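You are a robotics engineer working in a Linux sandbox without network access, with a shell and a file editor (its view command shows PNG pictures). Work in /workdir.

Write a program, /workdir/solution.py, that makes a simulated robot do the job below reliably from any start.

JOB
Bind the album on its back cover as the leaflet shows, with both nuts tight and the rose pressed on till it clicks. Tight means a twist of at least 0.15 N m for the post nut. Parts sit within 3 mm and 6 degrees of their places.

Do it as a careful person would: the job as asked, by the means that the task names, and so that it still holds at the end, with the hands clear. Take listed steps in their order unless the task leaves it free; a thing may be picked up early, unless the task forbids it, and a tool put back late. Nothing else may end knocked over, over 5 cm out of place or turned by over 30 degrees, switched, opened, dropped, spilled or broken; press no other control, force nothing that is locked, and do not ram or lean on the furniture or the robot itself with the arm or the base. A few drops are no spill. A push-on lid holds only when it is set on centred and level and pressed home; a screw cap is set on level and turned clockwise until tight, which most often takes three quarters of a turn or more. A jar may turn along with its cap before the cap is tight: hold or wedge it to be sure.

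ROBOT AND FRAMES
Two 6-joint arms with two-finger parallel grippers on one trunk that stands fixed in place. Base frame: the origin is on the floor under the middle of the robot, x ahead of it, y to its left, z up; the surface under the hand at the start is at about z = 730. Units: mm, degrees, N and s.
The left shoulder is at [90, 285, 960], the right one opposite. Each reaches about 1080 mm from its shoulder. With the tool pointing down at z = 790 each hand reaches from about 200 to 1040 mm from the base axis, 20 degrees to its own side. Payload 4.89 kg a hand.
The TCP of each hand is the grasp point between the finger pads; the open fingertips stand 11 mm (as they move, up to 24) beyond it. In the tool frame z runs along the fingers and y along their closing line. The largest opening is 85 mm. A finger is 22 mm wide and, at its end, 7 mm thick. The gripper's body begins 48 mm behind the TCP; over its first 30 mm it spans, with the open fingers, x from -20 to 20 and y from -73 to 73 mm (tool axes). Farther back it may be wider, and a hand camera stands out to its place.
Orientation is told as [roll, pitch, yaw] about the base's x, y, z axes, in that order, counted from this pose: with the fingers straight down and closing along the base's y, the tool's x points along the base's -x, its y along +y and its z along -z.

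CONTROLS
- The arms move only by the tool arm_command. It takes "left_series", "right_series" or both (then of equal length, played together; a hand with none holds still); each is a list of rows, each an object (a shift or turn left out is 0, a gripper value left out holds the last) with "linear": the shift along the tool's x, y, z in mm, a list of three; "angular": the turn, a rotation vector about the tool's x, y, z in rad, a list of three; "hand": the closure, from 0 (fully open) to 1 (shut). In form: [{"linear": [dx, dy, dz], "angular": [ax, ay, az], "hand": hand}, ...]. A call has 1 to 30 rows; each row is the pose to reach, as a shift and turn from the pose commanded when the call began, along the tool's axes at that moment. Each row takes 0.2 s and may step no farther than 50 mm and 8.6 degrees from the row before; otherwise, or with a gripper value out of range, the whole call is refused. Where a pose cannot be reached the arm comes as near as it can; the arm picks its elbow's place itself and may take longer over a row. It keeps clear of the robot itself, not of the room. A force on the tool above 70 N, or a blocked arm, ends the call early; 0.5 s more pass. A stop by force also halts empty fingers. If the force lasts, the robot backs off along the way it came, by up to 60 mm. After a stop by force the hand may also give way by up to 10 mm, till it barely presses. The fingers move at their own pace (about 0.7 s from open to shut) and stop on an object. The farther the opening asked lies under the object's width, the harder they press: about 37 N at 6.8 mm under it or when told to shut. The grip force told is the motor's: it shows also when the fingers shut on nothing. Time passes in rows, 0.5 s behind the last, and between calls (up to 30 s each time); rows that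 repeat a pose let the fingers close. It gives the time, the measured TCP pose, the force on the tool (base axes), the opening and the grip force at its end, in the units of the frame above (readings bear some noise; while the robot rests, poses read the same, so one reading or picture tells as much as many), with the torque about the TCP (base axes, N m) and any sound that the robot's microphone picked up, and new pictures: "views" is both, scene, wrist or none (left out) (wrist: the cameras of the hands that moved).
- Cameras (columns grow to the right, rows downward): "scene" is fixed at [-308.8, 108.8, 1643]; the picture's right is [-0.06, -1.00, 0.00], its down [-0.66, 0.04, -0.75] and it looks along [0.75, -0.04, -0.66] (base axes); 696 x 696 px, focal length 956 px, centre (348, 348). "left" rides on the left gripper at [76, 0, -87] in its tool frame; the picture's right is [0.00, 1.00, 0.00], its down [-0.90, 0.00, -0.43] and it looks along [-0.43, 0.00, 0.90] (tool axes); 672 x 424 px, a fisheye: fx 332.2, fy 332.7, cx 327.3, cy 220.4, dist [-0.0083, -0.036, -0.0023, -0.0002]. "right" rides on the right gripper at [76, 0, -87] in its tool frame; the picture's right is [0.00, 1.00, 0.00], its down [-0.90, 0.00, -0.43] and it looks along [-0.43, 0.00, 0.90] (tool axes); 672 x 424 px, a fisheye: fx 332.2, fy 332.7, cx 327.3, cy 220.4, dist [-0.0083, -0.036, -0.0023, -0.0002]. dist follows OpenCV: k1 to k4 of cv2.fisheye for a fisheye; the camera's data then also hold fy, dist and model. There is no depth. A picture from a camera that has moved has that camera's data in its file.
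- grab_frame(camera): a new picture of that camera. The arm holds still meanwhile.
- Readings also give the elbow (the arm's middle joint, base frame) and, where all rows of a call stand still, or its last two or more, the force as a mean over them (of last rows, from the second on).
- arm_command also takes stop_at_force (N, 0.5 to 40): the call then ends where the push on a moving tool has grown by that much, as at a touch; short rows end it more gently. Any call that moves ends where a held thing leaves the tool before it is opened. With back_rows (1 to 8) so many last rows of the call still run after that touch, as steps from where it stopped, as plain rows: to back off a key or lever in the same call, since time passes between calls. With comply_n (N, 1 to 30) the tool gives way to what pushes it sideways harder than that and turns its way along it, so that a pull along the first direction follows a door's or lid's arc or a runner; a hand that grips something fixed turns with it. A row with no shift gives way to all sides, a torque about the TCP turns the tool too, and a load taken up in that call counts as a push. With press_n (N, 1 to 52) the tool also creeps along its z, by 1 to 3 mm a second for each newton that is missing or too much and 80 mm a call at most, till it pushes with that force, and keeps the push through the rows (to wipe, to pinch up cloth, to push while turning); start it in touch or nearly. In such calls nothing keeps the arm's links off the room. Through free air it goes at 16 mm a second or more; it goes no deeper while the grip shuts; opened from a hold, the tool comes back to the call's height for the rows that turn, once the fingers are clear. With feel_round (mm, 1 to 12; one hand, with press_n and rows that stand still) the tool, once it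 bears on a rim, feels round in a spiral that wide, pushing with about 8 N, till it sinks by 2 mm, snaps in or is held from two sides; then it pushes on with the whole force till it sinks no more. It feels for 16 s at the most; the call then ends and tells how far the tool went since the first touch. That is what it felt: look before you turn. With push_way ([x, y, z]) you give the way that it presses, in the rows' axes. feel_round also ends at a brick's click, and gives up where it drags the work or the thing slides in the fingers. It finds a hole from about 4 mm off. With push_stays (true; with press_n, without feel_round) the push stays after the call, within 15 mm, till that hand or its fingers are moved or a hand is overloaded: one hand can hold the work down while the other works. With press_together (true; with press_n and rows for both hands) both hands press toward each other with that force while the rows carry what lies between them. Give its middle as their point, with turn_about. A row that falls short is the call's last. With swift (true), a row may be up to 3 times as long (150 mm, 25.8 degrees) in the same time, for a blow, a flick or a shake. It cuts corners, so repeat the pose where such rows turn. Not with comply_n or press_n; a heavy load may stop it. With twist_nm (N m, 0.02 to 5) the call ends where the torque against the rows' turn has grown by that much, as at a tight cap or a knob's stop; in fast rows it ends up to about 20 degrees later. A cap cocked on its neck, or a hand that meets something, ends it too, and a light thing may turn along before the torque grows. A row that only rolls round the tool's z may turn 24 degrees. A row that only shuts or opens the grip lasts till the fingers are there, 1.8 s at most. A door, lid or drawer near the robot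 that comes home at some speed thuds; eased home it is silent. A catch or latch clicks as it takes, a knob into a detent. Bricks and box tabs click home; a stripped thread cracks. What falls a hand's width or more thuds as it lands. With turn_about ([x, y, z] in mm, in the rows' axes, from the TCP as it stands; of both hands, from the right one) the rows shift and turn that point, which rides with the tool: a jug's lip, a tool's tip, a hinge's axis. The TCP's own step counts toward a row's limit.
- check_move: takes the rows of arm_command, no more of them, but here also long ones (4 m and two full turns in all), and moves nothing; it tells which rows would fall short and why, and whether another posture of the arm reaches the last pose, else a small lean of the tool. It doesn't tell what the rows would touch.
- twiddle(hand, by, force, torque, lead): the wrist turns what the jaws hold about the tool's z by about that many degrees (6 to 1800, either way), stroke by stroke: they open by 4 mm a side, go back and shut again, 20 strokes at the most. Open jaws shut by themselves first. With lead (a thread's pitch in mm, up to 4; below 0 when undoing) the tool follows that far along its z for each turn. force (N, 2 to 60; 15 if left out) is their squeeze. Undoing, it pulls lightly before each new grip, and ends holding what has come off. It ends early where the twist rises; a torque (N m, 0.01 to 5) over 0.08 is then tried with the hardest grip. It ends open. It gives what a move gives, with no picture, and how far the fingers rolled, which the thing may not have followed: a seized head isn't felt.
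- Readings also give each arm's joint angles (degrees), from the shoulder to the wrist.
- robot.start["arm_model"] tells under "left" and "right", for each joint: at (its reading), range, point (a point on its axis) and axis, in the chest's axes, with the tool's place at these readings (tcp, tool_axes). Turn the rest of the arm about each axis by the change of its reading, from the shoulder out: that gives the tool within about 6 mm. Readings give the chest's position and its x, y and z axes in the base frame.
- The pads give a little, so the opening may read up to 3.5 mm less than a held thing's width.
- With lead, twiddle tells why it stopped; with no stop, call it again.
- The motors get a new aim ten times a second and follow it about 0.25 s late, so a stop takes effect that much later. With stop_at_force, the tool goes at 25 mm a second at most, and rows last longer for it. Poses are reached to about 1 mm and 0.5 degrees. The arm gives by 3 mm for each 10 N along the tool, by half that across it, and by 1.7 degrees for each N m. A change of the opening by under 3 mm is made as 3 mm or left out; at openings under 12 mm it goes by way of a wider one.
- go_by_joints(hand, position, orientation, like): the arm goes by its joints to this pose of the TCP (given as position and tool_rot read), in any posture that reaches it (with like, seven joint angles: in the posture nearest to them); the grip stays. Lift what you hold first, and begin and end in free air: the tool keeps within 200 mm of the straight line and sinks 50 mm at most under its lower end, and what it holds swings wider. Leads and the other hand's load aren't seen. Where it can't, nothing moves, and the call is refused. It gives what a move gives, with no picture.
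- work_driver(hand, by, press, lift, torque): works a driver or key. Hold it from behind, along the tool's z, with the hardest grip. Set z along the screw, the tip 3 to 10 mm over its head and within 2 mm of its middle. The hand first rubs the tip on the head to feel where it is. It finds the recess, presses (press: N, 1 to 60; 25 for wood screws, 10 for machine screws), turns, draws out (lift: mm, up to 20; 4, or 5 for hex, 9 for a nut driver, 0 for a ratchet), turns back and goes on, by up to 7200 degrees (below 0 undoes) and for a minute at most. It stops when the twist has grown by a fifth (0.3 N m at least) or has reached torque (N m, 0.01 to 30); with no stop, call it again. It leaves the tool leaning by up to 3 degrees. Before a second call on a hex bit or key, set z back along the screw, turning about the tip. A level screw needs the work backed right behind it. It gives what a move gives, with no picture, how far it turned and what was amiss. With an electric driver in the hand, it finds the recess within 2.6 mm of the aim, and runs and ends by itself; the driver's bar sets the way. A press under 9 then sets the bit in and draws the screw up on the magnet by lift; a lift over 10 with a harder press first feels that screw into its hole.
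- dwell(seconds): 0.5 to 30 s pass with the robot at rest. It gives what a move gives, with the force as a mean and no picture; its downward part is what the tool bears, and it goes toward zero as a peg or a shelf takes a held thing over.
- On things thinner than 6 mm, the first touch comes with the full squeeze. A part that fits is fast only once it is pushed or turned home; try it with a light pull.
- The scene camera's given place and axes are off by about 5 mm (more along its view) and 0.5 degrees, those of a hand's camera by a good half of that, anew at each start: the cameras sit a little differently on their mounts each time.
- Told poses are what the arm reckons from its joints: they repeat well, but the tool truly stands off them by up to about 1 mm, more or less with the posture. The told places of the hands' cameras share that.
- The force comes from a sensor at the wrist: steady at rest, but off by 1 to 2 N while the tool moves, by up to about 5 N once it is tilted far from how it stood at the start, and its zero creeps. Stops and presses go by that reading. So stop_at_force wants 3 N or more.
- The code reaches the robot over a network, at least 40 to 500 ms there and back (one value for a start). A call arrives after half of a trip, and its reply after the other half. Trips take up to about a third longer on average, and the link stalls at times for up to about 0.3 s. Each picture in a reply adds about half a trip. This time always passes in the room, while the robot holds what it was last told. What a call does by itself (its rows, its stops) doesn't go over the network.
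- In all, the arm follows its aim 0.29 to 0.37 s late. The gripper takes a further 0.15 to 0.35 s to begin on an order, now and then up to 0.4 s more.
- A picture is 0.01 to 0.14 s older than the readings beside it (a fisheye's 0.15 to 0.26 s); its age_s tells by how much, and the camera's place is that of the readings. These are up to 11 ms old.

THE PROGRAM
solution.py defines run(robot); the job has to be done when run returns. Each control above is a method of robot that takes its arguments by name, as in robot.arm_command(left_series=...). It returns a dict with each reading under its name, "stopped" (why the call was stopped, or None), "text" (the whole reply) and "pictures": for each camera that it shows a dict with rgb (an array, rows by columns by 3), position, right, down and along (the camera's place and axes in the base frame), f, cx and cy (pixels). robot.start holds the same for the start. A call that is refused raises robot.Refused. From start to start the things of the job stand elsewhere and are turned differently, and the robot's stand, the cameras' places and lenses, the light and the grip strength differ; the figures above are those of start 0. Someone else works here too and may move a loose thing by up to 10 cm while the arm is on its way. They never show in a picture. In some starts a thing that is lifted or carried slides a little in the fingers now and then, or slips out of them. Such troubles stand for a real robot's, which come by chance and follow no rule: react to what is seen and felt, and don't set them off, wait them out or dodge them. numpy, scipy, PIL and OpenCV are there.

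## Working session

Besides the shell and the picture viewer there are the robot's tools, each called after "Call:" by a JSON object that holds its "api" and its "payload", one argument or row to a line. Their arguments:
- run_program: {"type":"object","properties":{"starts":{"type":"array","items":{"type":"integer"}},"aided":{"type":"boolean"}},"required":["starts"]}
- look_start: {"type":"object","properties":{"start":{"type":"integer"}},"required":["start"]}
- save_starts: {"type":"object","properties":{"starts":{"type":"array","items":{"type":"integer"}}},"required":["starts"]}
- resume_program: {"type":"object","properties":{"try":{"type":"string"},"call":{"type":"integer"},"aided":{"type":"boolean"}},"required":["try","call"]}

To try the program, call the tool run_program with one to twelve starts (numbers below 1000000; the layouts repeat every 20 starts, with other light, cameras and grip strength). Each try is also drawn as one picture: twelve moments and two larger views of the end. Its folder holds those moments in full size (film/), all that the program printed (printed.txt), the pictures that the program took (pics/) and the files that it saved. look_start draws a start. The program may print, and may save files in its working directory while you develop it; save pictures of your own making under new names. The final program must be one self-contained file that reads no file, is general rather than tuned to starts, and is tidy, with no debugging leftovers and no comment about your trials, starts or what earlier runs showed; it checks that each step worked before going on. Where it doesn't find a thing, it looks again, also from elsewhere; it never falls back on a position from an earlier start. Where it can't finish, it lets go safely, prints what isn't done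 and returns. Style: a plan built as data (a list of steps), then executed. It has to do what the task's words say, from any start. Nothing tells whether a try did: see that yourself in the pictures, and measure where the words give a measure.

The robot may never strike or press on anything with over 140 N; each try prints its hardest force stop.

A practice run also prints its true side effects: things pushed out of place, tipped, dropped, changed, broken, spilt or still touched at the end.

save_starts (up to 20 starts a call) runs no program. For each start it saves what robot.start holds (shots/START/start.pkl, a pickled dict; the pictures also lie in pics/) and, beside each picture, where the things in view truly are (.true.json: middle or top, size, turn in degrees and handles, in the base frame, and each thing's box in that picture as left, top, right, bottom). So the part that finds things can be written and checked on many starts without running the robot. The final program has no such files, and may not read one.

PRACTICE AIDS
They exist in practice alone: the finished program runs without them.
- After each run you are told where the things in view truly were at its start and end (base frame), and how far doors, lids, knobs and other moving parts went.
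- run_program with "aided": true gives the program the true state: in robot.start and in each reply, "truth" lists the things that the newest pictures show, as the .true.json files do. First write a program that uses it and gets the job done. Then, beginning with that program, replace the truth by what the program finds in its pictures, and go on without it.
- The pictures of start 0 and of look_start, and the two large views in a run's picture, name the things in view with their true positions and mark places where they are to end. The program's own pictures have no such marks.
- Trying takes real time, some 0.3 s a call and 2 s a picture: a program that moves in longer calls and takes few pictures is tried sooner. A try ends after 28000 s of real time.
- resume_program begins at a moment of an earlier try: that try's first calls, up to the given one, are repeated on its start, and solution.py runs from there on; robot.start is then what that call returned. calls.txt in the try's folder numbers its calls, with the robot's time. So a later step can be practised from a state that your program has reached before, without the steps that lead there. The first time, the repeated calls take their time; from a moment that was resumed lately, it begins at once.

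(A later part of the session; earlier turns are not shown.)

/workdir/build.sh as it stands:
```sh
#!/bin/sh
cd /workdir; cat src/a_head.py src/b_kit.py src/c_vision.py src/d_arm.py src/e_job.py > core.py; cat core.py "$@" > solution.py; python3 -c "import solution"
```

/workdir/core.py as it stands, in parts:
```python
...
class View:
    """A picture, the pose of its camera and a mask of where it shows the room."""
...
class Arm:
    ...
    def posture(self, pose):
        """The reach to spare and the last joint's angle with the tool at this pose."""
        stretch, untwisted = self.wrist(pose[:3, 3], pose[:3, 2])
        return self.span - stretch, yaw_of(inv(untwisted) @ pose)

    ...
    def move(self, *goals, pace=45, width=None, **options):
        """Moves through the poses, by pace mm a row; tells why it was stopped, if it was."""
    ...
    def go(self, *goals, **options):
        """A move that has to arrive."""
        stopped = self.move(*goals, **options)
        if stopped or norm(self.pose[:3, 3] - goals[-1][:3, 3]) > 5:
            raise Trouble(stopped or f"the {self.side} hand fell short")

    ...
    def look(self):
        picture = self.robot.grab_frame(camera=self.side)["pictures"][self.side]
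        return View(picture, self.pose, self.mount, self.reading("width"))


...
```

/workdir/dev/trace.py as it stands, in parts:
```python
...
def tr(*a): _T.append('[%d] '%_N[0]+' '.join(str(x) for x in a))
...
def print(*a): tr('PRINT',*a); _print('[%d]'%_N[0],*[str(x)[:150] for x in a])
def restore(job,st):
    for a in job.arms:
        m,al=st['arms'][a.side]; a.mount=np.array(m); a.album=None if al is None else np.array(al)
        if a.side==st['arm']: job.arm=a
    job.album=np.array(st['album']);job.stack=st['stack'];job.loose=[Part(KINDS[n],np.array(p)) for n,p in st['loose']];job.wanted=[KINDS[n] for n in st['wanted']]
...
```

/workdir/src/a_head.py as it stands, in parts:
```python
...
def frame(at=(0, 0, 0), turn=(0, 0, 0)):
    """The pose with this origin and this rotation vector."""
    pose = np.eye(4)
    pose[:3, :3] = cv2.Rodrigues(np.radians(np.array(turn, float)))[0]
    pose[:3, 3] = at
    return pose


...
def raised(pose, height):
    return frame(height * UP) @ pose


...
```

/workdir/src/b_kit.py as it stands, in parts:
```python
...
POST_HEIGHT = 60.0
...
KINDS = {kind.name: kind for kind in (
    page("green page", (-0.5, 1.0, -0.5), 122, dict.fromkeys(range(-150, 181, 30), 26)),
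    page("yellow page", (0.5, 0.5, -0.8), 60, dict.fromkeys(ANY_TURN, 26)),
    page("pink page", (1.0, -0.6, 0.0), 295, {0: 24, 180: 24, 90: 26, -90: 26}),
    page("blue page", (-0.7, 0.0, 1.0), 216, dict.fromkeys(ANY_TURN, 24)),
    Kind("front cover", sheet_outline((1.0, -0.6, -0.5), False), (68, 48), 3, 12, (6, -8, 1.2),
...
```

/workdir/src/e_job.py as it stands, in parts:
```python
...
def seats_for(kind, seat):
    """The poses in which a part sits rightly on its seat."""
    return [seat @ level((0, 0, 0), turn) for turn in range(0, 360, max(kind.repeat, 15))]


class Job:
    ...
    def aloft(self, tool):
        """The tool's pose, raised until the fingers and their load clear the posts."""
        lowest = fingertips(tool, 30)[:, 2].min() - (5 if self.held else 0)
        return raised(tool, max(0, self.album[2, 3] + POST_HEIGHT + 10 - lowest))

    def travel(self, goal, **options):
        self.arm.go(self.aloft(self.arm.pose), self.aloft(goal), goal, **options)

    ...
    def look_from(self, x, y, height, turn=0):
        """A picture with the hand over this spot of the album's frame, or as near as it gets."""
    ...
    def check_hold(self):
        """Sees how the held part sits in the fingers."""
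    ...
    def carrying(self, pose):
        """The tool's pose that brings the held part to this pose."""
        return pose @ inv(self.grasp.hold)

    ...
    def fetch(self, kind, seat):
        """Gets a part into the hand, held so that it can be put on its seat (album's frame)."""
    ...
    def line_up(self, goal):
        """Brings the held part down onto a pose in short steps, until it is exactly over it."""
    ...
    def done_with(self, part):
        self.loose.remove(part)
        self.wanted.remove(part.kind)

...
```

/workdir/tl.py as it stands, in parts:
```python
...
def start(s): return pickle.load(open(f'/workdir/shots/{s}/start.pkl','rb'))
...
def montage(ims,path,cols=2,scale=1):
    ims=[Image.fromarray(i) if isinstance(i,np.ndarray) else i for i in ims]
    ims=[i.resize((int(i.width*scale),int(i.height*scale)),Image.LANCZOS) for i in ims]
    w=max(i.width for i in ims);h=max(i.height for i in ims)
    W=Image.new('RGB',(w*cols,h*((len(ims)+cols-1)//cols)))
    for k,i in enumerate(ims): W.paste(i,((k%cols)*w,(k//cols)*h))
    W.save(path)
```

```bash
cd /workdir && cat src/e_job.py; cat dev/trace.py
```

```text
# ---------------------------------------------------------------- the job

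@dataclass(eq=False)
class Part:
    kind: Kind
    pose: np.ndarray


# hold is the part's pose in the tool's frame; direct tells whether it can go straight to its seat.
Grasp = namedtuple("Grasp", "arm hold width direct")

ALBUM_HALF = (77, 57)   # with its corner holders
ROOM = 9.0              # by how much the fingers open wider than what they take


def gap(points, pose, half):
    """The distance, seen from above, from each point to a box; negative inside it."""
    out = abs(apply(inv(level(pose[:3, 3], yaw_of(pose))), points)[..., :2]) - half
    return norm(np.maximum(out, 0), axis=-1) + np.minimum(out.max(-1), 0)


def fingertips(tool, width):
    return apply(tool, [(x, side * (width / 2 + y), TIP)
                        for x in (-11, 0, 11) for y in (0, 8) for side in (-1, 1)])


def seats_for(kind, seat):
    """The poses in which a part sits rightly on its seat."""
    return [seat @ level((0, 0, 0), turn) for turn in range(0, 360, max(kind.repeat, 15))]


class Job:
    def __init__(self, robot):
        self.robot = robot
        self.arms = [Arm(robot, side) for side in ("right", "left")]
        self.arm = None     # the arm at work; the other one is parked
        self.album = None   # the back cover's pose
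        self.stack = 0.0    # the height of what is on the posts
        self.loose = []     # the parts that lie about
        self.wanted = [KINDS[step.part] for step in PLAN if step.part]
        self.held = None    # the part in the hand and its grasp
        self.grasp = None

    # ------------------------------------------------------------ getting about

    def aloft(self, tool):
        """The tool's pose, raised until the fingers and their load clear the posts."""
        lowest = fingertips(tool, 30)[:, 2].min() - (5 if self.held else 0)
        return raised(tool, max(0, self.album[2, 3] + POST_HEIGHT + 10 - lowest))

    def travel(self, goal, **options):
        self.arm.go(self.aloft(self.arm.pose), self.aloft(goal), goal, **options)

    def park(self, arm):
        high = arm.within_reach(level(arm.base * (1, 1.1, 0) + (400, 0, MAT_TOP + 260), 0) @ FINGERS_DOWN)
        if apart(arm.pose, high) > 5:
            arm.go(raised(arm.pose, max(0, MAT_TOP + 120 - arm.pose[2, 3])), high)

    def use(self, arm):
        """Makes this the arm at work, with the other one out of its way."""
        if arm is not self.arm:
            for other in self.arms:
                if other is not arm:
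                    self.park(other)
            self.arm = arm
        if arm.album is None:
            self.measure_album()
        self.album = arm.album

    def look_from(self, x, y, height, turn=0):
        """A picture with the hand over this spot of the album's frame, or as near as it gets."""
        for extra in (0, 30, -30):
            pose = self.arm.within_reach(self.album @ level((x, y, height), turn + extra) @ FINGERS_DOWN)
            if self.arm.reaches(pose):
                break
        self.travel(pose, width=OPENING)
        return self.arm.look()

    # ------------------------------------------------------------ finding things

    def overviews(self):
        """Pictures of the table: those at hand first, then new ones from elsewhere."""
        pictures = self.robot.start["pictures"]
        yield View(pictures["scene"])
        for arm in self.arms:
            yield View(pictures[arm.side])
        for arm in self.arms:
            self.park(arm)
        yield View(self.robot.grab_frame(camera="scene")["pictures"]["scene"])
        for arm in self.arms:
            yield arm.look()
            arm.go(frame((100, -0.8 * arm.base[1], 0)) @ arm.pose)
            yield arm.look()
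            self.park(arm)

    def find_album(self):
        for view in self.overviews():
            for guess in search(HOLDERS, [view], frame((650, 0, MAT_TOP + 3)), (450, 900), (0, 180), 6):
                holders = fit(HOLDERS, [view], guess, 1, 0.1, (4, 3, 2))
                covers = [fit(BACK_COVER, [view], holders.pose @ level((0, 0, 0), turn), 1, 0.1, (3, 2))
                          for turn in (0, 180)]
                cover = max(covers, key=lambda sighting: sighting.support)
                if holders.support > 0.6 and cover.support > 0.8 and hue_off(12, [view], cover.pose) < 20:
                    return level(cover.pose[:3, 3], yaw_of(cover.pose))
        raise Trouble("the back cover is nowhere to be seen")

    def feel_height(self, spot, lowest):
        """Lowers the shut fingers from over the posts onto a spot; tells the height they meet."""
        arm = self.arm
        goal = self.album @ level((*spot, lowest + TIP), 0) @ FINGERS_DOWN
        self.travel(self.aloft(goal), width=4)
        touched = arm.move(goal, pace=4, stop_at_force=5)
        height = arm.pose[2, 3] - TIP - self.album[2, 3]
        arm.go(self.aloft(goal))
        if not touched:
            raise Trouble("the fingers met nothing on the album")
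        return height

    def measure_album(self):
        """Has the arm at work measure the back cover, and its own camera against it."""
        arm = self.arm
        view = self.look_from(0, 0, 160)
        guesses = search(BACK_COVER, [view], self.album, (45, 45), (-12, 13), 3)
        best = max((fit(BACK_COVER, [view], guess, 1, 0.1) for guess in guesses),
                   key=lambda sighting: sighting.support, default=Sighting(None, 0))
        if best.support < 0.6:
            raise Trouble("the back cover is not under the hand")
        self.album = level(best.pose[:3, 3], yaw_of(best.pose))
        self.album = raised(self.album, self.feel_height((5, 0), -12))
        spots = ((0, -40, 96, 0), (0, 40, 96, 0), (-57, 0, 96, -90), (-57, 0, 96, 90), (0, 0, 96, 180))
        views = [view] + [self.look_from(*spot) for spot in spots]
        arm.mount, arm.album = calibrate(views, arm.mount, self.album)

    def is_new(self, kind, pose):
        """Whether a sighting is neither a known part, nor a piece of one, nor a part in place."""
        if kind.hue is None and apart(pose, self.album @ frame((-57, 0, 0))) < 12:
            return False
        if kind.outline is NUT and min(apart(pose, self.album @ frame(post)) for post in POSTS) < 15:
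            return False
        for part in self.loose:
            likenesses = [part.pose]
            if part.kind.hue is not None:
                likenesses.append(part.pose @ frame((-57, 0, 0)))
            if any(apart(pose, likeness) < 10 for likeness in likenesses):
                return False
        return True

    def note(self, kind, views, spot, reach, height=0.0):
        """Adds the parts of a kind that lie around a spot, so high over the mat, to the known ones."""
        plane = level((*spot[:2, 3], self.album[2, 3] - 3 + kind.depth + height), yaw_of(self.album))
        for sighting in recognise(kind, views, plane, reach, 3 * self.wanted.count(kind) + 4):
            missing = self.wanted.count(kind) - len(self.known(kind))
            if missing > 0 and self.is_new(kind, sighting.pose):
                self.loose.append(Part(kind, sighting.pose))

    def known(self, kind):
        return [part for part in self.loose if part.kind is kind]

    def survey(self, rows=(-30,), height=200):
        """Looks the whole mat over and notes where the loose parts are."""
        views = [self.look_from(x, y, height) for y in rows for x in (390, 220, 50, -120, -290)]
        self.loose = []
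        for kind in KINDS.values():
            if kind in self.wanted:
                self.note(kind, views, self.album @ frame((*MAT[0], 0)), MAT[1] + 100)

    def get_ready(self, step):
        self.album = self.find_album()
        ends = [self.album @ frame((x, 0, 0)) for x in (-300, 0, 300)]
        self.use(min(self.arms, key=lambda arm: max(map(arm.radius, ends))))
        self.survey()

    # ------------------------------------------------------------ taking things

    def crowding(self, points, but):
        """The least distance from each point to the album and to the other loose parts."""
        boxes = [(part.pose, part.kind.half) for part in self.loose if part is not but]
        return np.min([gap(points, *box) for box in boxes + [(self.album, ALBUM_HALF)]], 0)

    def grasps(self, part, seat):
        """The ways to take a part that are within reach, each with its cost, the best first."""
        kind, options = part.kind, []
        arms = [arm for arm in self.arms if arm.reaches(raised(self.album, 100) @ FINGERS_DOWN)]
        shifts = (0, 20, -20, 36, -36) if kind.outline is SPACER else (0,)
        for arm, turn, shift, lean in product(arms, kind.widths, shifts, (0, 8, -8, 16, -16, 24, 32, 40)):
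            hold = inv(level(np.add(kind.grip, (0, shift, 11 * abs(np.sin(np.radians(lean))))), turn)
                       @ FINGERS_DOWN @ frame(turn=(0, lean, 0)) @ frame((0, 0, -TIP)))
            tool = part.pose @ inv(hold)
            if not (arm.reaches(tool) and arm.reaches(raised(tool, 80))):
                continue
            direct = (turn in kind.fitting and lean == shift == 0
                      and any(arm.reaches(pose @ inv(hold), 20) for pose in seats_for(kind, seat)))
            room = self.crowding(fingertips(tool, kind.widths[turn] + ROOM), part).min()
            camera_out = apply(inv(self.album) @ tool, (100, 0, -87))[1] - 180
            cost = (40 * (not direct) + abs(lean) + (lean < 0) * 6 + abs(shift) / 4
                    + 25 * np.clip(3 - room, 0, 6) + max(0, camera_out) + 4 * (arm is not self.arm)
                    + max(0, 40 - arm.posture(tool)[0]) / 4 + abs(arm.posture(tool)[1]) / 100
                    + max(0, NEAREST - 30 - arm.radius(tool @ frame((0, 0, -150)))))
            if kind.hue is not None:
                cost += min(abs(turn), 10)
            options.append((cost, Grasp(arm, hold, kind.widths[turn], direct)))
        return sorted(options, key=lambda option: option[0])

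    def choose(self, kind, seat):
        """The part of this kind that is easiest to take, and how."""
        if not self.known(kind):
            self.survey()
        if not self.known(kind):
            self.survey((-150, 70), 150)
        if not self.known(kind):
            raise Trouble(f"no loose {kind.name} is to be seen")
        options = [(cost, part, grasp) for part in self.known(kind)
                   for cost, grasp in self.grasps(part, seat)]
        for _, part, grasp in sorted(options, key=lambda option: option[0])[:80]:
            self.use(grasp.arm)
            tool = part.pose @ inv(grasp.hold)
            if self.arm.can_go(self.aloft(self.arm.pose), raised(tool, 80), raised(tool, -3)):
                return part, grasp
        raise Trouble(f"the {kind.name} is out of reach")

    def follow(self, part, views):
        """Updates a part's pose from close pictures; tells whether it is still where it was."""
        kind, before = part.kind, part.pose
        found = recognise(kind, views, before, (12, 12), 2, (-8, 9) if kind.repeat > 1 else None)
        if found:
            part.pose = found[0].pose
            if tilt_of(part.pose) < 2.5:
                part.pose = level(part.pose[:3, 3], yaw_of(part.pose))
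            return True
        self.loose.remove(part)
        x, y, _ = (inv(self.album) @ before)[:3, 3]
        views = [self.look_from(x + along, np.clip(y, -200, 100), 170) for along in (110, -40)]
        self.note(kind, views, before, (130, 130))
        return False

    def take(self, part, grasp):
        """Picks a part up; tells whether it was there to be taken."""
        arm = self.arm

        def backed_off(distance):
            return part.pose @ inv(grasp.hold) @ frame((0, 0, -distance))

        self.travel(self.aloft(backed_off(70)), width=max(grasp.width + ROOM, 60))
        far = arm.look()
        if not self.follow(part, [far]):
            return False
        arm.go(backed_off(25), pace=20, width=grasp.width + ROOM)
        if not self.follow(part, [far, arm.look()]):
            return False
        arm.move(backed_off(0), pace=5, stop_at_force=6)
        if arm.pose[2, 3] > backed_off(0)[2, 3] + 2.5:
            raise Trouble(f"the fingers met something over the {part.kind.name}")
        arm.stay(width=0)
        if abs(arm.reading("width") - grasp.width + 1.5) > 5:
            raise Trouble(f"the fingers missed the {part.kind.name}")
        self.held, self.grasp = part, grasp._replace(hold=inv(arm.pose) @ part.pose)
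        arm.go(raised(arm.pose, 8), self.aloft(arm.pose), pace=20)
        self.check_hold()
        return True

    def check_hold(self):
        """Sees how the held part sits in the fingers."""
        kind, view = self.held.kind, self.arm.look()
        guess = view.tool @ self.grasp.hold
        lift, lean = (3, 10) if max(kind.half) > 20 else (0.3, 0.5)
        best = fit(kind.outline, [view], guess, lift, lean)
        if best.support < 0.85:
            turns = (-20, 21) if kind.repeat > 1 else (0, 1)
            others = [fit(kind.outline, [view], other, lift, lean)
                      for other in search(kind.outline, [view], guess, (14, 14), turns, 2)]
            best = max([best] + others, key=lambda sighting: sighting.support)
        if best.support < 0.42:
            raise Trouble(f"the {kind.name} is not seen in the hand")
        self.grasp = self.grasp._replace(hold=inv(view.tool) @ best.pose)

    def carrying(self, pose):
        """The tool's pose that brings the held part to this pose."""
        return pose @ inv(self.grasp.hold)

    def held_pose(self):
        return self.arm.pose @ self.grasp.hold

    def release(self):
        self.held.pose = self.held_pose()
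        self.arm.stay(width=self.grasp.width + ROOM)
        self.held = None
        self.arm.go(self.aloft(self.arm.pose @ frame((0, 0, -15))), pace=20)

    def free_places(self, part):
        """Poses on the mat where the part would lie clear of everything, the nearest first."""
        kind, here = part.kind, inv(self.album) @ part.pose
        spans = [np.linspace(-half, half, int(half / 8) + 2) for half in np.maximum(kind.half, 28)]
        body = np.array([(x, y, 0) for x, y in product(*spans)])
        spots = np.array([(x, y, kind.depth - 3) for x, y in product(
            *(np.arange(middle - half, middle + half, 15) for middle, half in zip(*MAT)))])
        places = []
        for turn in range(-180, 180, 20):
            yaw = yaw_of(here) + turn
            points = spots[:, None] + apply(level((0, 0, 0), yaw), body)
            on_mat = gap(points, frame((*MAT[0], 0)), MAT[1]).max(1) < 0
            room = self.crowding(apply(self.album, points), part).min(1)
            places += [(norm(spot - here[:3, 3]) + abs(turn) / 2, self.album @ level(spot, yaw))
                       for spot in spots[on_mat & (room > 8)]]
        return [pose for _, pose in sorted(places, key=lambda place: place[0])]

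    def set_down(self):
        """Lays the held part on a free spot where the arm can take it from straight above."""
        arm, kind = self.arm, self.held.kind
        for place in self.free_places(self.held):
            tool = self.carrying(place)
            again = [place @ level(np.add(kind.grip, TIP * UP), turn) @ FINGERS_DOWN
                     for turn in kind.fitting[:2] if turn in kind.widths]
            if (arm.radius(place) > NEAREST and arm.reaches(tool) and arm.reaches(self.aloft(tool))
                    and any(arm.reaches(pose, 35) for pose in again)
                    and arm.can_go(self.aloft(arm.pose), self.aloft(tool), tool)):
                self.travel(raised(tool, 12), pace=25)
                arm.move(raised(tool, -0.5), pace=3, stop_at_force=5)
                return self.release()
        raise Trouble(f"there is no room to set the {kind.name} down")

    def fetch(self, kind, seat):
        """Gets a part into the hand, held so that it can be put on its seat (album's frame)."""
        for _ in range(8):
            if self.take(*self.choose(kind, self.album @ seat)):
                if self.grasp.direct and tilt_of(FINGERS_DOWN @ self.grasp.hold) < 6:
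                    return
                self.set_down()
        raise Trouble(f"the {kind.name} could not be taken")

    # ------------------------------------------------------------ the steps

    def line_up(self, goal):
        """Brings the held part down onto a pose in short steps, until it is exactly over it."""
        for _ in range(4):
            self.arm.go(self.carrying(raised(goal, 2.5)))
            self.arm.go(self.carrying(goal))
            marks = self.held.kind.outline.points
            if norm((apply(self.held_pose(), marks) - apply(goal, marks))[:, :2], axis=1).mean() < 0.35:
                return

    def done_with(self, part):
        self.loose.remove(part)
        self.wanted.remove(part.kind)

    def thread(self, step):
        """Puts a sheet or a spacer over both posts and down onto the stack."""
        kind = KINDS[step.part]
        place = frame((*step.spot, self.stack + kind.depth))
        self.fetch(kind, place)
        arm, part = self.arm, self.held
        seat = min(seats_for(kind, self.album @ place),
                   key=lambda pose: abs(arm.posture(self.carrying(pose))[1]))
        entry = raised(seat, POST_HEIGHT - self.stack)
        self.travel(self.carrying(raised(entry, 7)), pace=30)
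        for _ in range(4):
            self.check_hold()
            self.line_up(raised(entry, 1.5))
            arm.move(self.carrying(raised(entry, -8)), pace=2, stop_at_force=5)
            self.check_hold()
            holes = apply(self.held_pose() @ inv(seat) @ self.album, POSTS + place[2, 3] * UP)
            if holes[:, 2].max() < entry[2, 3] - 5:
                break
            arm.go(raised(arm.pose, 12), pace=6)
        else:
            raise Trouble(f"the {kind.name} does not go over the posts")
        arm.move(self.carrying(raised(seat, 5)), pace=5, stop_at_force=8)
        arm.move(self.carrying(raised(seat, -0.5)), pace=2, stop_at_force=5)
        if abs(self.held_pose()[2, 3] - seat[2, 3]) > 3:
            raise Trouble(f"the {kind.name} sticks on the posts")
        self.release()
        self.done_with(part)
        self.stack += kind.depth

    def recover(self):
        """Frees the hand after a mishap."""
        if self.arm is None:
            return
        if self.held and self.arm.reading("width") > 10:
            self.set_down()
        if self.held:
            here = self.held_pose()
            self.held.pose = level((*here[:2, 3], self.album[2, 3] - 3 + self.held.kind.depth), yaw_of(here))
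            self.held = None
        self.arm.stay(width=min(OPENING, max(30, self.arm.reading("width") + ROOM)))
        self.arm.go(self.aloft(self.arm.pose), pace=20)


Step = namedtuple("Step", "action part spot", defaults=(None, None))

PLAN = [
    Step(Job.get_ready),
    Step(Job.thread, "green page", (0, 0)),
    Step(Job.thread, "spacer", (-57, 0)),
    Step(Job.thread, "yellow page", (0, 0)),
    Step(Job.thread, "spacer", (-57, 0)),
    Step(Job.thread, "pink page", (0, 0)),
    Step(Job.thread, "spacer", (-57, 0)),
    Step(Job.thread, "blue page", (0, 0)),
    Step(Job.thread, "spacer", (-57, 0)),
    Step(Job.thread, "front cover", (0, 0)),
    Step(None, "nut", (-57, 31)),
    Step(None, "nut", (-57, -31)),
    Step(None, "rose", (46, 26)),
]


def run(robot):
    job = Job(robot)
    for step in PLAN[:10]:
        for attempt in range(4):
            try:
                step.action(job, step)
                break
            except Trouble as trouble:
                print("Trouble:", trouble)
                job.recover()
        else:
            return

# ======== development tracing (not part of the final program)
import pickle, time as _time
np.set_printoptions(precision=2, suppress=True, linewidth=200)
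_LOG=[]; _T=[]; _N=[0]; _JOB=[]
def tr(*a): _T.append('[%d] '%_N[0]+' '.join(str(x) for x in a))
def ps(T): return '(%.2f %.2f %.2f|%.1f %.1f %.1f)'%(*T[:3,3],*Rotation.from_matrix(T[:3,:3]).as_euler('xyz',degrees=True))
class _Spy:
    def __init__(s,r): s._r=r; s.start=r.start; s.Refused=r.Refused
    def __getattr__(s,n):
        f=getattr(s._r,n)
        def g(**k):
            _N[0]+=1; r=f(**k)
            if n in('twiddle',) or r.get('stopped') or 'press_n' in k or 'twist_nm' in k or 'sound' in r['text'] or 'heard' in r['text']:
                h=k.get('hand') or ('left' if 'left_series' in k else 'right')
                tr('  >',n,{a:b for a,b in k.items() if 'series' not in a},r.get(h+'_position'),r.get(h+'_wrist_force'),r.get(h+'_torque'),r.get(h+'_width'),[l for l in r['text'].split('\n') if not l.startswith(('left_','right_','chest','clock')) and 'joints allow' not in l])
            return r
        return g
def _wrap(cls,name,after):
    f=getattr(cls,name)
    def g(self,*a,**k):
        r=f(self,*a,**k); after(self,r,*a); return r
    setattr(cls,name,g)
def _look(s,v):
    j=_JOB[0]
    _LOG.append(dict(n=_N[0],side=s.side,pic={**v.picture,'rgb':cv2.imencode('.png',v.picture['rgb'])[1]},tool=v.tool,mount=s.mount,width=s.reading('width'),album=j.album,held=j.held and j.held.kind.name,hold=j.grasp and j.grasp.hold,stack=j.stack))
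_wrap(Arm,'look',_look)
_wrap(Job,'__init__',lambda s,r,*a:_JOB.append(s))
_wrap(Job,'measure_album',lambda s,r:tr('cal',s.arm.side,ps(s.arm.album),ps(s.arm.mount)))
_wrap(Job,'survey',lambda s,r,*a:tr('survey',*[p.kind.name[:3]+ps(p.pose) for p in s.loose]))
_wrap(Job,'choose',lambda s,r,*a:tr('CHOOSE',r[0].kind.name,r[1].arm.side,'direct' if r[1].direct else 'relay',ps(FINGERS_DOWN@r[1].hold)))
_S=[]
_fit=fit
def fit(*a,**k):
    r=_fit(*a,**k); _S.append(r.support); return r
def _sup():
    m=max(_S[-8:],default=0); _S.clear(); return 's%.2f'%m
_wrap(Job,'follow',lambda s,r,p,v:tr('  follow',r,ps(p.pose),_sup()))
_wrap(Job,'check_hold',lambda s,r:tr('  hold',ps(FINGERS_DOWN@s.grasp.hold),_sup(),'w',s.arm.reading('width'),'F',s.arm.reading('wrist_force'),'at',ps(inv(s.album)@s.held_pose())))
_wrap(Job,'line_up',lambda s,r,g:tr('  lined',ps(inv(g)@s.held_pose())))
_wrap(Job,'feel_height',lambda s,r,*a:tr('  felt',a,'%.2f'%r))
_STATE={}
def _done(s,r,p):
    tr('DONE',p.kind.name,ps(inv(s.album)@p.pose))
    _STATE[_N[0]]=dict(arm=s.arm.side,arms={a.side:(a.mount,a.album) for a in s.arms},album=s.album,stack=s.stack,loose=[(q.kind.name,q.pose) for q in s.loose],wanted=[k.name for k in s.wanted])
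_wrap(Job,'done_with',_done)
_print=print
def print(*a): tr('PRINT',*a); _print('[%d]'%_N[0],*[str(x)[:150] for x in a])
def restore(job,st):
    for a in job.arms:
        m,al=st['arms'][a.side]; a.mount=np.array(m); a.album=None if al is None else np.array(al)
        if a.side==st['arm']: job.arm=a
    job.album=np.array(st['album']);job.stack=st['stack'];job.loose=[Part(KINDS[n],np.array(p)) for n,p in st['loose']];job.wanted=[KINDS[n] for n in st['wanted']]
_run=run
def run(robot):
    t0=_time.process_time()
    try: globals().get('experiment',_run)(_Spy(robot))
    finally:
        tr('cpu',_time.process_time()-t0)
        open('trace.txt','w').write('\n'.join(_T)+'\n'); pickle.dump(dict(log=_LOG,state=_STATE),open('log.pkl','wb'))
```

```bash
cd /workdir && ls runs; tail -5 runs/006_start0/calls.txt; tail -12 runs/006_start0/trace.txt; python3 - <<'E'
import pickle,numpy as np
d=pickle.load(open('runs/006_start0/log.pkl','rb'))
print(d['state'].keys())
st=d['state'][max(d['state'])]
print({k:v for k,v in st.items() if k in('arm','stack','wanted')})
s=pickle.load(open('shots/0/start.pkl','rb'))
print(s.keys())
E
cat tl.py cam0.py
```

```text
002_start0
003_start0
003_start1
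003_start4
004_start0
005_start20
005_start22
005_start23
005_start24
005_start25
005_start32
005_start35
005_start39
006_start0
006_start4
305 479.9 s grab_frame
306 481.2 s arm_command
307 482.7 s arm_command
308 484.5 s arm_command
309 485.8 s arm_command
[284]   lined (-0.23 0.03 0.19|0.0 0.1 -0.3)
[286]   hold (0.98 0.19 -17.28|-0.6 0.4 -89.9) s0.90 w 20.0 F [ 0.4 -0.1 -0.2] at (-57.05 0.90 59.06|1.4 -0.0 -0.1)
[290] DONE spacer (-56.89 -0.31 45.12|-0.5 -0.3 -0.1)
[291] CHOOSE front cover right direct (-6.00 8.00 -25.20|0.0 0.0 0.0)
[293]   follow True (662.07 -79.12 738.60|0.0 0.0 -24.1) s1.00
[295]   follow True (662.03 -79.04 738.75|0.0 0.0 -24.1) s1.00
[299]   hold (-5.76 8.07 -25.19|1.0 0.3 0.1) s0.90 w 20.0 F [-0.9 -0.9 -0.4] at (-5.88 -137.93 73.59|1.0 0.1 20.9)
[301]   hold (-5.78 8.00 -25.22|0.7 0.4 0.0) s0.88 w 20.0 F [ 0.  -1.1 -0.3] at (0.10 0.26 70.04|-0.2 0.2 -0.0)
[303]   lined (-0.22 -0.24 -0.06|0.1 -0.2 -0.0)
[305]   hold (-5.78 8.05 -25.16|0.5 0.4 0.1) s0.84 w 20.0 F [-0.1  0.1  0.5] at (-0.15 -0.11 55.30|-0.1 -0.2 0.0)
[309] DONE front cover (0.10 0.93 48.26|0.2 -0.0 0.1)
[309] cpu 13.344380953
dict_keys([68, 102, 128, 153, 205, 230, 255, 290, 309])
{'arm': 'right', 'stack': 44.0, 'wanted': ['nut', 'nut', 'rose']}
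dict_keys(['stopped', 'text', 'clock', 'left_position', 'left_tool_rot', 'left_wrist_force', 'left_torque', 'left_width', 'left_grip_force', 'left_joint angles', 'left_elbow', 'right_position', 'right_tool_rot', 'right_wrist_force', 'right_torque', 'right_width', 'right_grip_force', 'right_joint angles', 'right_elbow', 'chest position', 'chest axes', 'pictures', 'arm_model'])
import json,pickle,numpy as np
def truth(s):
    out=[]
    for c in('scene','left','right'):
        for t in json.load(open(f'/workdir/shots/{s}/pics/000_{c}.true.json'))['things']:
            if not any(t['name']==o['name'] and t.get('centre')==o.get('centre') for o in out): out.append(t)
    return out
def start(s): return pickle.load(open(f'/workdir/shots/{s}/start.pkl','rb'))
from PIL import Image
def montage(ims,path,cols=2,scale=1):
    ims=[Image.fromarray(i) if isinstance(i,np.ndarray) else i for i in ims]
    ims=[i.resize((int(i.width*scale),int(i.height*scale)),Image.LANCZOS) for i in ims]
    w=max(i.width for i in ims);h=max(i.height for i in ims)
    W=Image.new('RGB',(w*cols,h*((len(ims)+cols-1)//cols)))
    for k,i in enumerate(ims): W.paste(i,((k%cols)*w,(k//cols)*h))
    W.save(path)
import numpy as np, cv2
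def project(pic,P):
    R=np.array([pic['right'],pic['down'],pic['along']]);q=(P-pic['position'])@R.T
    if pic.get('model')=='fisheye':
        r=np.hypot(q[...,0],q[...,1]);t=np.arctan2(r,q[...,2]);k=pic['dist'];t2=t*t
        s=t*(1+t2*(k[0]+t2*(k[1]+t2*(k[2]+t2*k[3]))))/np.maximum(r,1e-9)
        return np.stack([pic['cx']+pic['f']*s*q[...,0],pic['cy']+pic['fy']*s*q[...,1]],-1)
    return np.stack([pic['cx']+pic['f']*q[...,0]/q[...,2],pic['cy']+pic['f']*q[...,1]/q[...,2]],-1)
def ortho(pic,c,yaw,z,hx,hy,s,grid=10):
    x,y=np.meshgrid(np.arange(-hx*s,hx*s+1)/s,-np.arange(-hy*s,hy*s+1)/s);a=np.radians(yaw)
    P=np.stack([c[0]+x*np.cos(a)-y*np.sin(a),c[1]+x*np.sin(a)+y*np.cos(a),z+0*x],-1)
    uv=project(pic,P).astype(np.float32)
    im=cv2.remap(pic['rgb'],uv[...,0],uv[...,1],cv2.INTER_CUBIC)
    if grid:
        for gx in range(-(hx//grid)*grid,hx+1,grid):
            for gy in range(-(hy//grid)*grid,hy+1,grid):
                cv2.circle(im,(int((gx+hx)*s),int((hy-gy)*s)),2 if gx==0 or gy==0 else 1,(0,255,255) if gx==0 or gy==0 else (0,0,0),-1)
    return im
```

```bash
cd /workdir && cat > mkstate.py <<'E'
# usage: mkstate.py RUNDIR CALL LAYOUT -> dev/state.py
import pickle,sys,numpy as np
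d=pickle.load(open(sys.argv[1]+'/log.pkl','rb')); n=int(sys.argv[2])
def L(x):
    if isinstance(x,np.ndarray): return x.tolist()
    if isinstance(x,np.generic): return x.item()
    if isinstance(x,dict): return {k:L(v) for k,v in x.items()}
    if isinstance(x,(list,tuple)): return [L(v) for v in x]
    return x
s=pickle.load(open(f'shots/{sys.argv[3]}/start.pkl','rb'))
pics={c:{k:L(v) for k,v in p.items() if k!='rgb'} for c,p in s['pictures'].items()}
open('dev/state.py','w').write(f'''
STATE={L(d['state'][n])!r}
def resumed(robot):
    st=dict(robot.start); st.setdefault('arm_model',{L(s['arm_model'])!r}); st['pictures']={pics!r}
    st.setdefault('chest position',{L(s['chest position'])!r})
    robot.start=st; _N[0]={n}
    job=Job(robot); restore(job,STATE); return job
''')
E
python3 mkstate.py runs/006_start0 309 0
cat > dev/e5.py <<'E'
def experiment(robot):
    tr(list(robot.start))
    job=resumed(robot)
    kind=KINDS['nut']
    place=frame((-57,31,job.stack+kind.depth))
    job.fetch(kind,place)
    arm=job.arm
    seat=min(seats_for(kind,job.album@place),key=lambda pose:abs(arm.posture(job.carrying(pose))[1]))
    entry=raised(seat,POST_HEIGHT-job.stack)
    job.travel(job.carrying(raised(entry,7)),pace=30)
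    job.check_hold()
    job.line_up(raised(entry,1.5))
    arm.move(job.carrying(raised(entry,-18)),pace=2,stop_at_force=5)
    job.check_hold()
    for k in range(4):
        arm.reply=robot.twiddle(hand=arm.side,by=360,lead=0.8,torque=0.22)
        tr(arm.reply['text'])
        arm.look()
    arm.go(job.aloft(raised(arm.pose,20)))
    job.look_from(-57,0,110)
    job.look_from(-57,0,110,90)
E
./build.sh dev/trace.py dev/state.py dev/e5.py
```

```text
(no output)
```

Call:
{"api": "resume_program", "payload": {
  "try": "006_start0",
  "call": 309
}}

```text
start 0: the program ran to its end; ended at 641 s after 28 calls; force stops 0; side effects: none; picture: runs/007_start0/film.png
truly, at the start (base frame, mm): green album page middle [593.0, 335.0, 742.0], turned 79.0 degrees; spine spacer middle [665.0, 146.0, 740.0], turned 36.0 degrees; yellow album page middle [912.0, -226.0, 742.0], turned -49.0 degrees; spine spacer middle [878.0, 4.0, 740.0], turned -139.0 degrees; pink album page middle [1039.0, -155.0, 742.0], turned 137.0 degrees; spine spacer middle [594.0, 57.0, 740.0], turned -48.0 degrees; blue album page middle [523.0, 163.0, 742.0], turned -48.0 degrees; spine spacer middle [806.0, -156.0, 740.0], turned -39.0 degrees; front cover middle [662.0, -79.0, 742.0], turned -24.0 degrees; post nut middle [683.0, 247.0, 742.0], turned 51.0 degrees; post nut middle [404.0, 153.0, 742.0], turned -93.0 degrees; cover rose middle [795.0, -265.0, 745.0], turned 76.0 degrees; album project board middle [742.0, -7.0, 735.0], turned -45.0 degrees; back cover middle [764.0, 14.0, 767.0], turned -45.0 degrees
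truly, at the end (base frame, mm): green album page middle [764.0, 15.0, 746.0], turned -45.0 degrees; spine spacer middle [723.0, 55.0, 747.0], turned 135.0 degrees; yellow album page middle [764.0, 15.0, 757.0], turned -45.0 degrees; spine spacer middle [724.0, 54.0, 781.0], turned 135.0 degrees; pink album page middle [764.0, 15.0, 768.0], turned -45.0 degrees; spine spacer middle [724.0, 55.0, 758.0], turned -46.0 degrees; blue album page middle [765.0, 16.0, 780.0], turned -44.0 degrees; spine spacer middle [725.0, 55.0, 770.0], turned -45.0 degrees; front cover middle [765.0, 15.0, 791.0], turned -45.0 degrees; post nut middle [683.0, 248.0, 742.0], turned 51.0 degrees; post nut middle [746.0, 77.0, 797.0], turned -104.0 degrees; cover rose middle [796.0, -265.0, 745.0], turned 76.0 degrees; back cover middle [764.0, 14.0, 767.0], turned -45.0 degrees; album project board middle [743.0, -7.0, 735.0], turned -45.0 degrees; album leaflet middle [1024.0, 203.0, 863.0], turned -51.0 degrees
```

```bash
cd /workdir && grep -v "^left_\|^chest\|joint\|elbow" runs/007_start0/trace.txt | cut -c1-420; cat > lg.py <<'E'
import pickle,cv2,numpy as np
from core import *
from tl import montage
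np.set_printoptions(precision=2, suppress=True, linewidth=200)
def ps(T): return '(%.2f %.2f %.2f|%.1f %.1f %.1f)'%(*T[:3,3],*Rotation.from_matrix(T[:3,:3]).as_euler('xyz',degrees=True))
def load(run):
    d=pickle.load(open(f'/workdir/runs/{run}/log.pkl','rb'))
    for e in d['log']:
        e['pic']['rgb']=cv2.imdecode(e['pic']['rgb'],1); e['view']=View(e['pic'],e['tool'],e['mount'],e['width'])
    return d['log']
E
python3 -c "
from lg import *
L=load('007_start0'); print([e['n'] for e in L])
montage([e['pic']['rgb'] for e in [L[i] for i in (2,4,5,-3,-2,-1)]],'v/a.png',2)"
```

```text
[310] CHOOSE nut right direct (0.00 0.00 -14.50|0.0 0.0 -90.0)
[312]   follow True (403.08 152.93 750.18|0.0 0.0 -44.9) s1.00
[314]   follow True (403.63 153.62 747.93|0.0 0.0 -44.8) s0.98
[318]   hold (0.07 0.25 -14.86|0.7 -0.2 -90.1) s1.00 w 21.5 F [ 0.1 -0.4 -0.4] at (-353.83 -155.61 83.54|0.6 -0.1 0.0)
[320]   hold (-0.02 0.23 -14.84|0.7 -0.1 -90.1) s0.81 w 21.5 F [ 0.1 -0.3 -0.2] at (-56.67 30.89 79.86|0.1 0.1 -15.1)
[322]   lined (0.18 0.08 0.16|0.1 0.1 -0.1)
[323]   > arm_command {'stop_at_force': 5} [745.0, 76.7, 821.4] [1.0, -0.5, 1.3] [0.07, 0.1, 0.0] 21.5 ["stopped in row 7 (right hand): the force on the tool changed by as much as was asked; the commanded pose now lies on the row's line, as far along as the tool got"]
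[324]   hold (-0.07 0.23 -14.78|0.8 0.0 -90.1) s0.81 w 21.5 F [ 1.  -0.5  1.3] at (-57.27 31.04 66.73|0.2 0.0 -15.1)
[325]   > twiddle {'hand': 'right', 'by': 360, 'lead': 0.8, 'torque': 0.22} [745.3, 76.7, 820.9] [-0.3, -0.2, -0.2] [0.03, -0.04, 0.02] 32.5 ['fingers rolled: 360.0', 'strokes: 4']
[325] clock: 537.8
right_position: [745.3, 76.7, 820.9]
right_tool_rot: [-0.2, 0.9, 30.6]
right_wrist_force: [-0.3, -0.2, -0.2]
right_mean force: [-0.35, -0.11, -0.12]
right_torque: [0.03, -0.04, 0.02]
right_width: 32.5
right_grip_force: 0.0
fingers rolled: 360.0
strokes: 4
[327]   > twiddle {'hand': 'right', 'by': 360, 'lead': 0.8, 'torque': 0.22} [746.2, 77.2, 820.1] [-0.2, 0.1, -0.7] [-0.02, -0.03, 0.01] 32.5 ['fingers rolled: 360.0', 'strokes: 4']
[327] clock: 568.7
right_position: [746.2, 77.2, 820.1]
right_tool_rot: [-0.3, 1.2, 30.6]
right_wrist_force: [-0.2, 0.1, -0.7]
right_mean force: [-0.21, -0.15, -0.69]
right_torque: [-0.02, -0.03, 0.01]
right_width: 32.5
right_grip_force: 0.1
fingers rolled: 360.0
strokes: 4
[329]   > twiddle {'hand': 'right', 'by': 360, 'lead': 0.8, 'torque': 0.22} [745.9, 77.4, 819.3] [0.4, -0.4, -1.3] [0.03, 0.06, 0.02] 32.5 ['fingers rolled: 360.0', 'strokes: 4']
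[329] clock: 599.7
right_position: [745.9, 77.4, 819.3]
right_tool_rot: [-1.1, 1.2, 30.2]
right_wrist_force: [0.4, -0.4, -1.3]
right_mean force: [0.61, -0.29, -1.16]
right_torque: [0.03, 0.06, 0.02]
right_width: 32.5
right_grip_force: 0.2
fingers rolled: 360.0
strokes: 4
[331]   > twiddle {'hand': 'right', 'by': 360, 'lead': 0.8, 'torque': 0.22} [745.7, 77.4, 818.1] [0.3, 0.0, -0.3] [-0.02, 0.06, 0.01] 32.5 ['fingers rolled: 360.0', 'strokes: 4']
[331] clock: 630.3
right_position: [745.7, 77.4, 818.1]
right_tool_rot: [-2.2, 1.0, 30.5]
right_wrist_force: [0.3, 0.0, -0.3]
right_mean force: [0.05, -0.16, -0.54]
right_torque: [-0.02, 0.06, 0.01]
right_width: 32.5
right_grip_force: 0.1
fingers rolled: 360.0
strokes: 4
[337] cpu 0.9896350270000001
[312, 314, 318, 320, 324, 326, 328, 330, 332, 335, 337]
```

View /workdir/v/a.png

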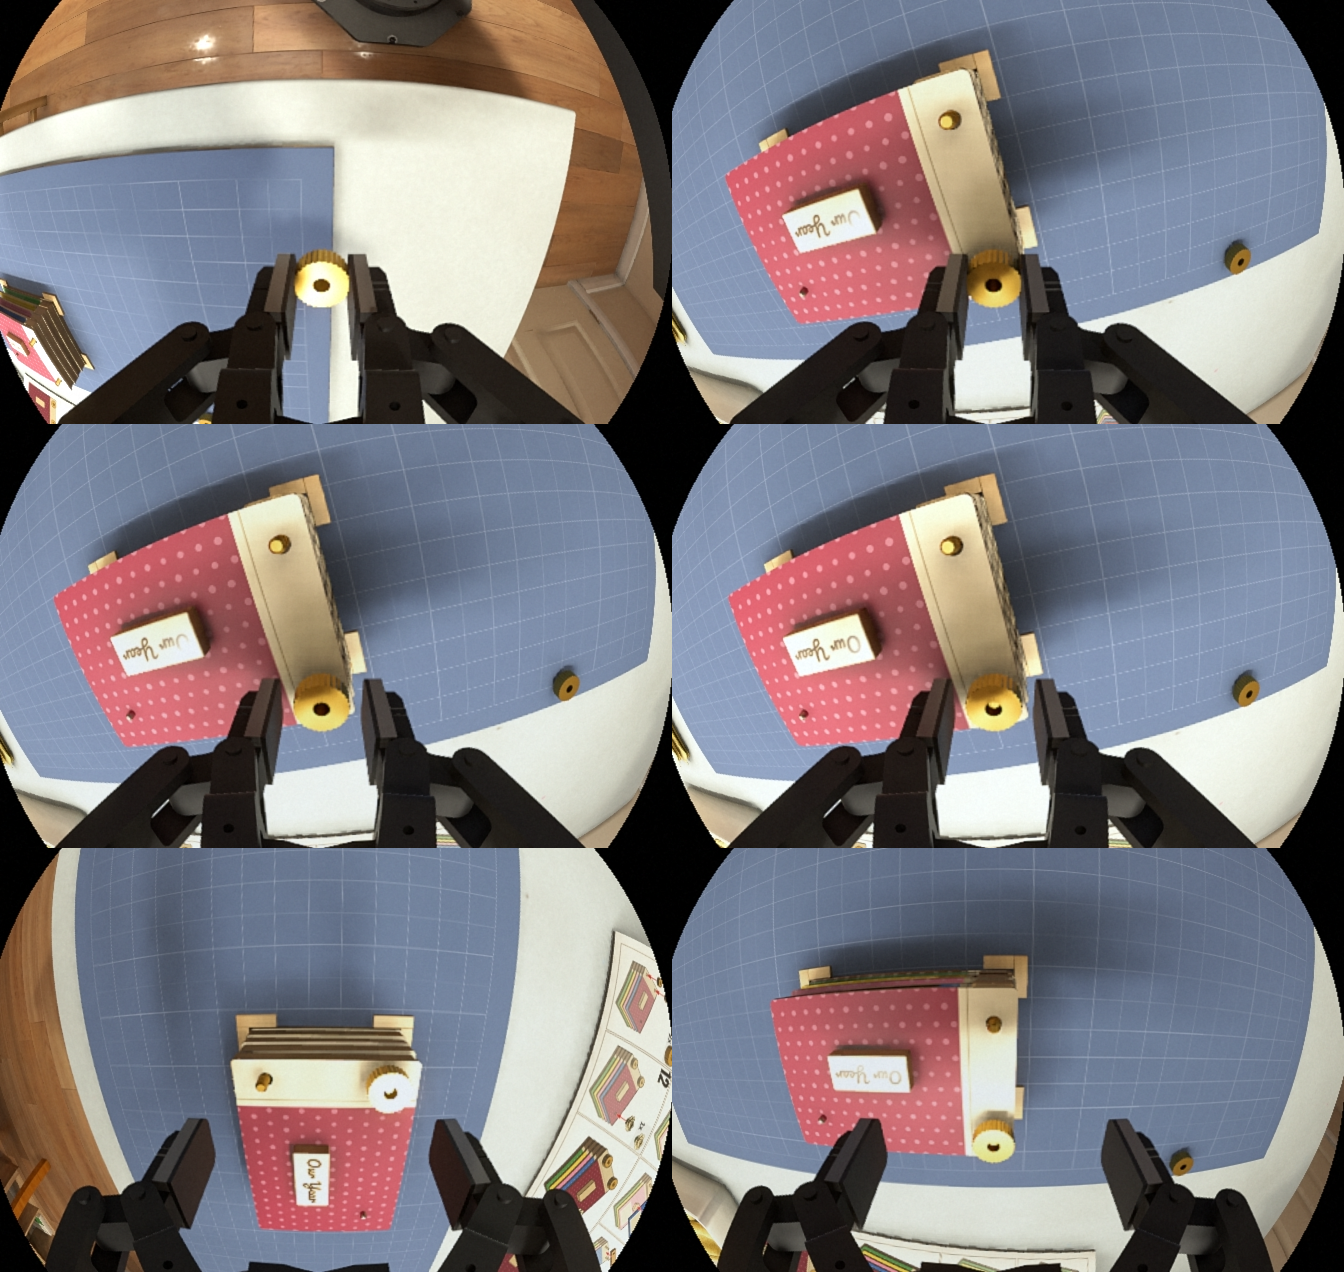

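```bash
cd /workdir && cat > dev/e5.py <<'E'
def short(r): return [l for l in r['text'].split('\n') if not l.startswith(('left_','chest')) and 'joint' not in l and 'elbow' not in l]
def experiment(robot):
    job=resumed(robot)
    kind=KINDS['nut']
    for y in (31,-31):
        place=frame((-57,y,job.stack+kind.depth))
        job.fetch(kind,place)
        arm=job.arm; part=job.held
        seat=min(seats_for(kind,job.album@place),key=lambda pose:abs(arm.posture(job.carrying(pose))[1]))
        entry=raised(seat,POST_HEIGHT-job.stack)
        job.travel(job.carrying(raised(entry,7)),pace=30)
        job.check_hold()
        job.line_up(raised(entry,1.5))
        arm.move(job.carrying(raised(entry,-18)),pace=2,stop_at_force=5)
        job.check_hold()
        for k in range(3):
            arm.reply=robot.twiddle(hand=arm.side,by=1800,lead=0.8,torque=0.22)
            tr(short(arm.reply),arm.reply['stopped'],[k for k in arm.reply if not k.startswith(('left','right','chest'))])
            arm.look()
            if arm.reply['fingers rolled']<1790: break
        job.held=None; job.done_with(part)
        arm.go(job.aloft(raised(arm.pose,20)))
    job.look_from(-57,0,110)
    job.look_from(-57,0,110,90)
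    job.look_from(46,26,100)
    job.look_from(46,26,100,90)
    job.look_from(46,26,100,-90)
E
./build.sh dev/trace.py dev/state.py dev/e5.py
```

```text
(no output)
```

Call:
{"api": "resume_program", "payload": {
  "try": "006_start0",
  "call": 309
}}

```text
start 0: the program ran to its end; ended at 700 s after 54 calls; force stops 0; side effects: none; picture: runs/008_start0/film.png
truly, at the start (base frame, mm): green album page middle [593.0, 335.0, 742.0], turned 79.0 degrees; spine spacer middle [665.0, 146.0, 740.0], turned 36.0 degrees; yellow album page middle [912.0, -226.0, 742.0], turned -49.0 degrees; spine spacer middle [878.0, 4.0, 740.0], turned -139.0 degrees; pink album page middle [1039.0, -155.0, 742.0], turned 137.0 degrees; spine spacer middle [594.0, 57.0, 740.0], turned -48.0 degrees; blue album page middle [523.0, 163.0, 742.0], turned -48.0 degrees; spine spacer middle [806.0, -156.0, 740.0], turned -39.0 degrees; front cover middle [662.0, -79.0, 742.0], turned -24.0 degrees; post nut middle [683.0, 247.0, 742.0], turned 51.0 degrees; post nut middle [404.0, 153.0, 742.0], turned -93.0 degrees; cover rose middle [795.0, -265.0, 745.0], turned 76.0 degrees; album project board middle [742.0, -7.0, 735.0], turned -45.0 degrees; back cover middle [764.0, 14.0, 767.0], turned -45.0 degrees
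truly, at the end (base frame, mm): green album page middle [764.0, 15.0, 746.0], turned -45.0 degrees; spine spacer middle [723.0, 55.0, 747.0], turned 135.0 degrees; yellow album page middle [764.0, 15.0, 757.0], turned -45.0 degrees; spine spacer middle [724.0, 54.0, 781.0], turned 135.0 degrees; pink album page middle [764.0, 15.0, 768.0], turned -45.0 degrees; spine spacer middle [724.0, 54.0, 758.0], turned -46.0 degrees; blue album page middle [765.0, 15.0, 779.0], turned -45.0 degrees; spine spacer middle [724.0, 55.0, 769.0], turned -45.0 degrees; front cover middle [764.0, 15.0, 791.0], turned -45.0 degrees; post nut middle [702.0, 33.0, 799.0], turned -128.0 degrees; post nut middle [746.0, 76.0, 798.0], turned -76.0 degrees; cover rose middle [796.0, -265.0, 745.0], turned 76.0 degrees; back cover middle [764.0, 14.0, 767.0], turned -45.0 degrees; album project board middle [742.0, -7.0, 735.0], turned -45.0 degrees; album leaflet middle [1024.0, 203.0, 863.0], turned -51.0 degrees
```

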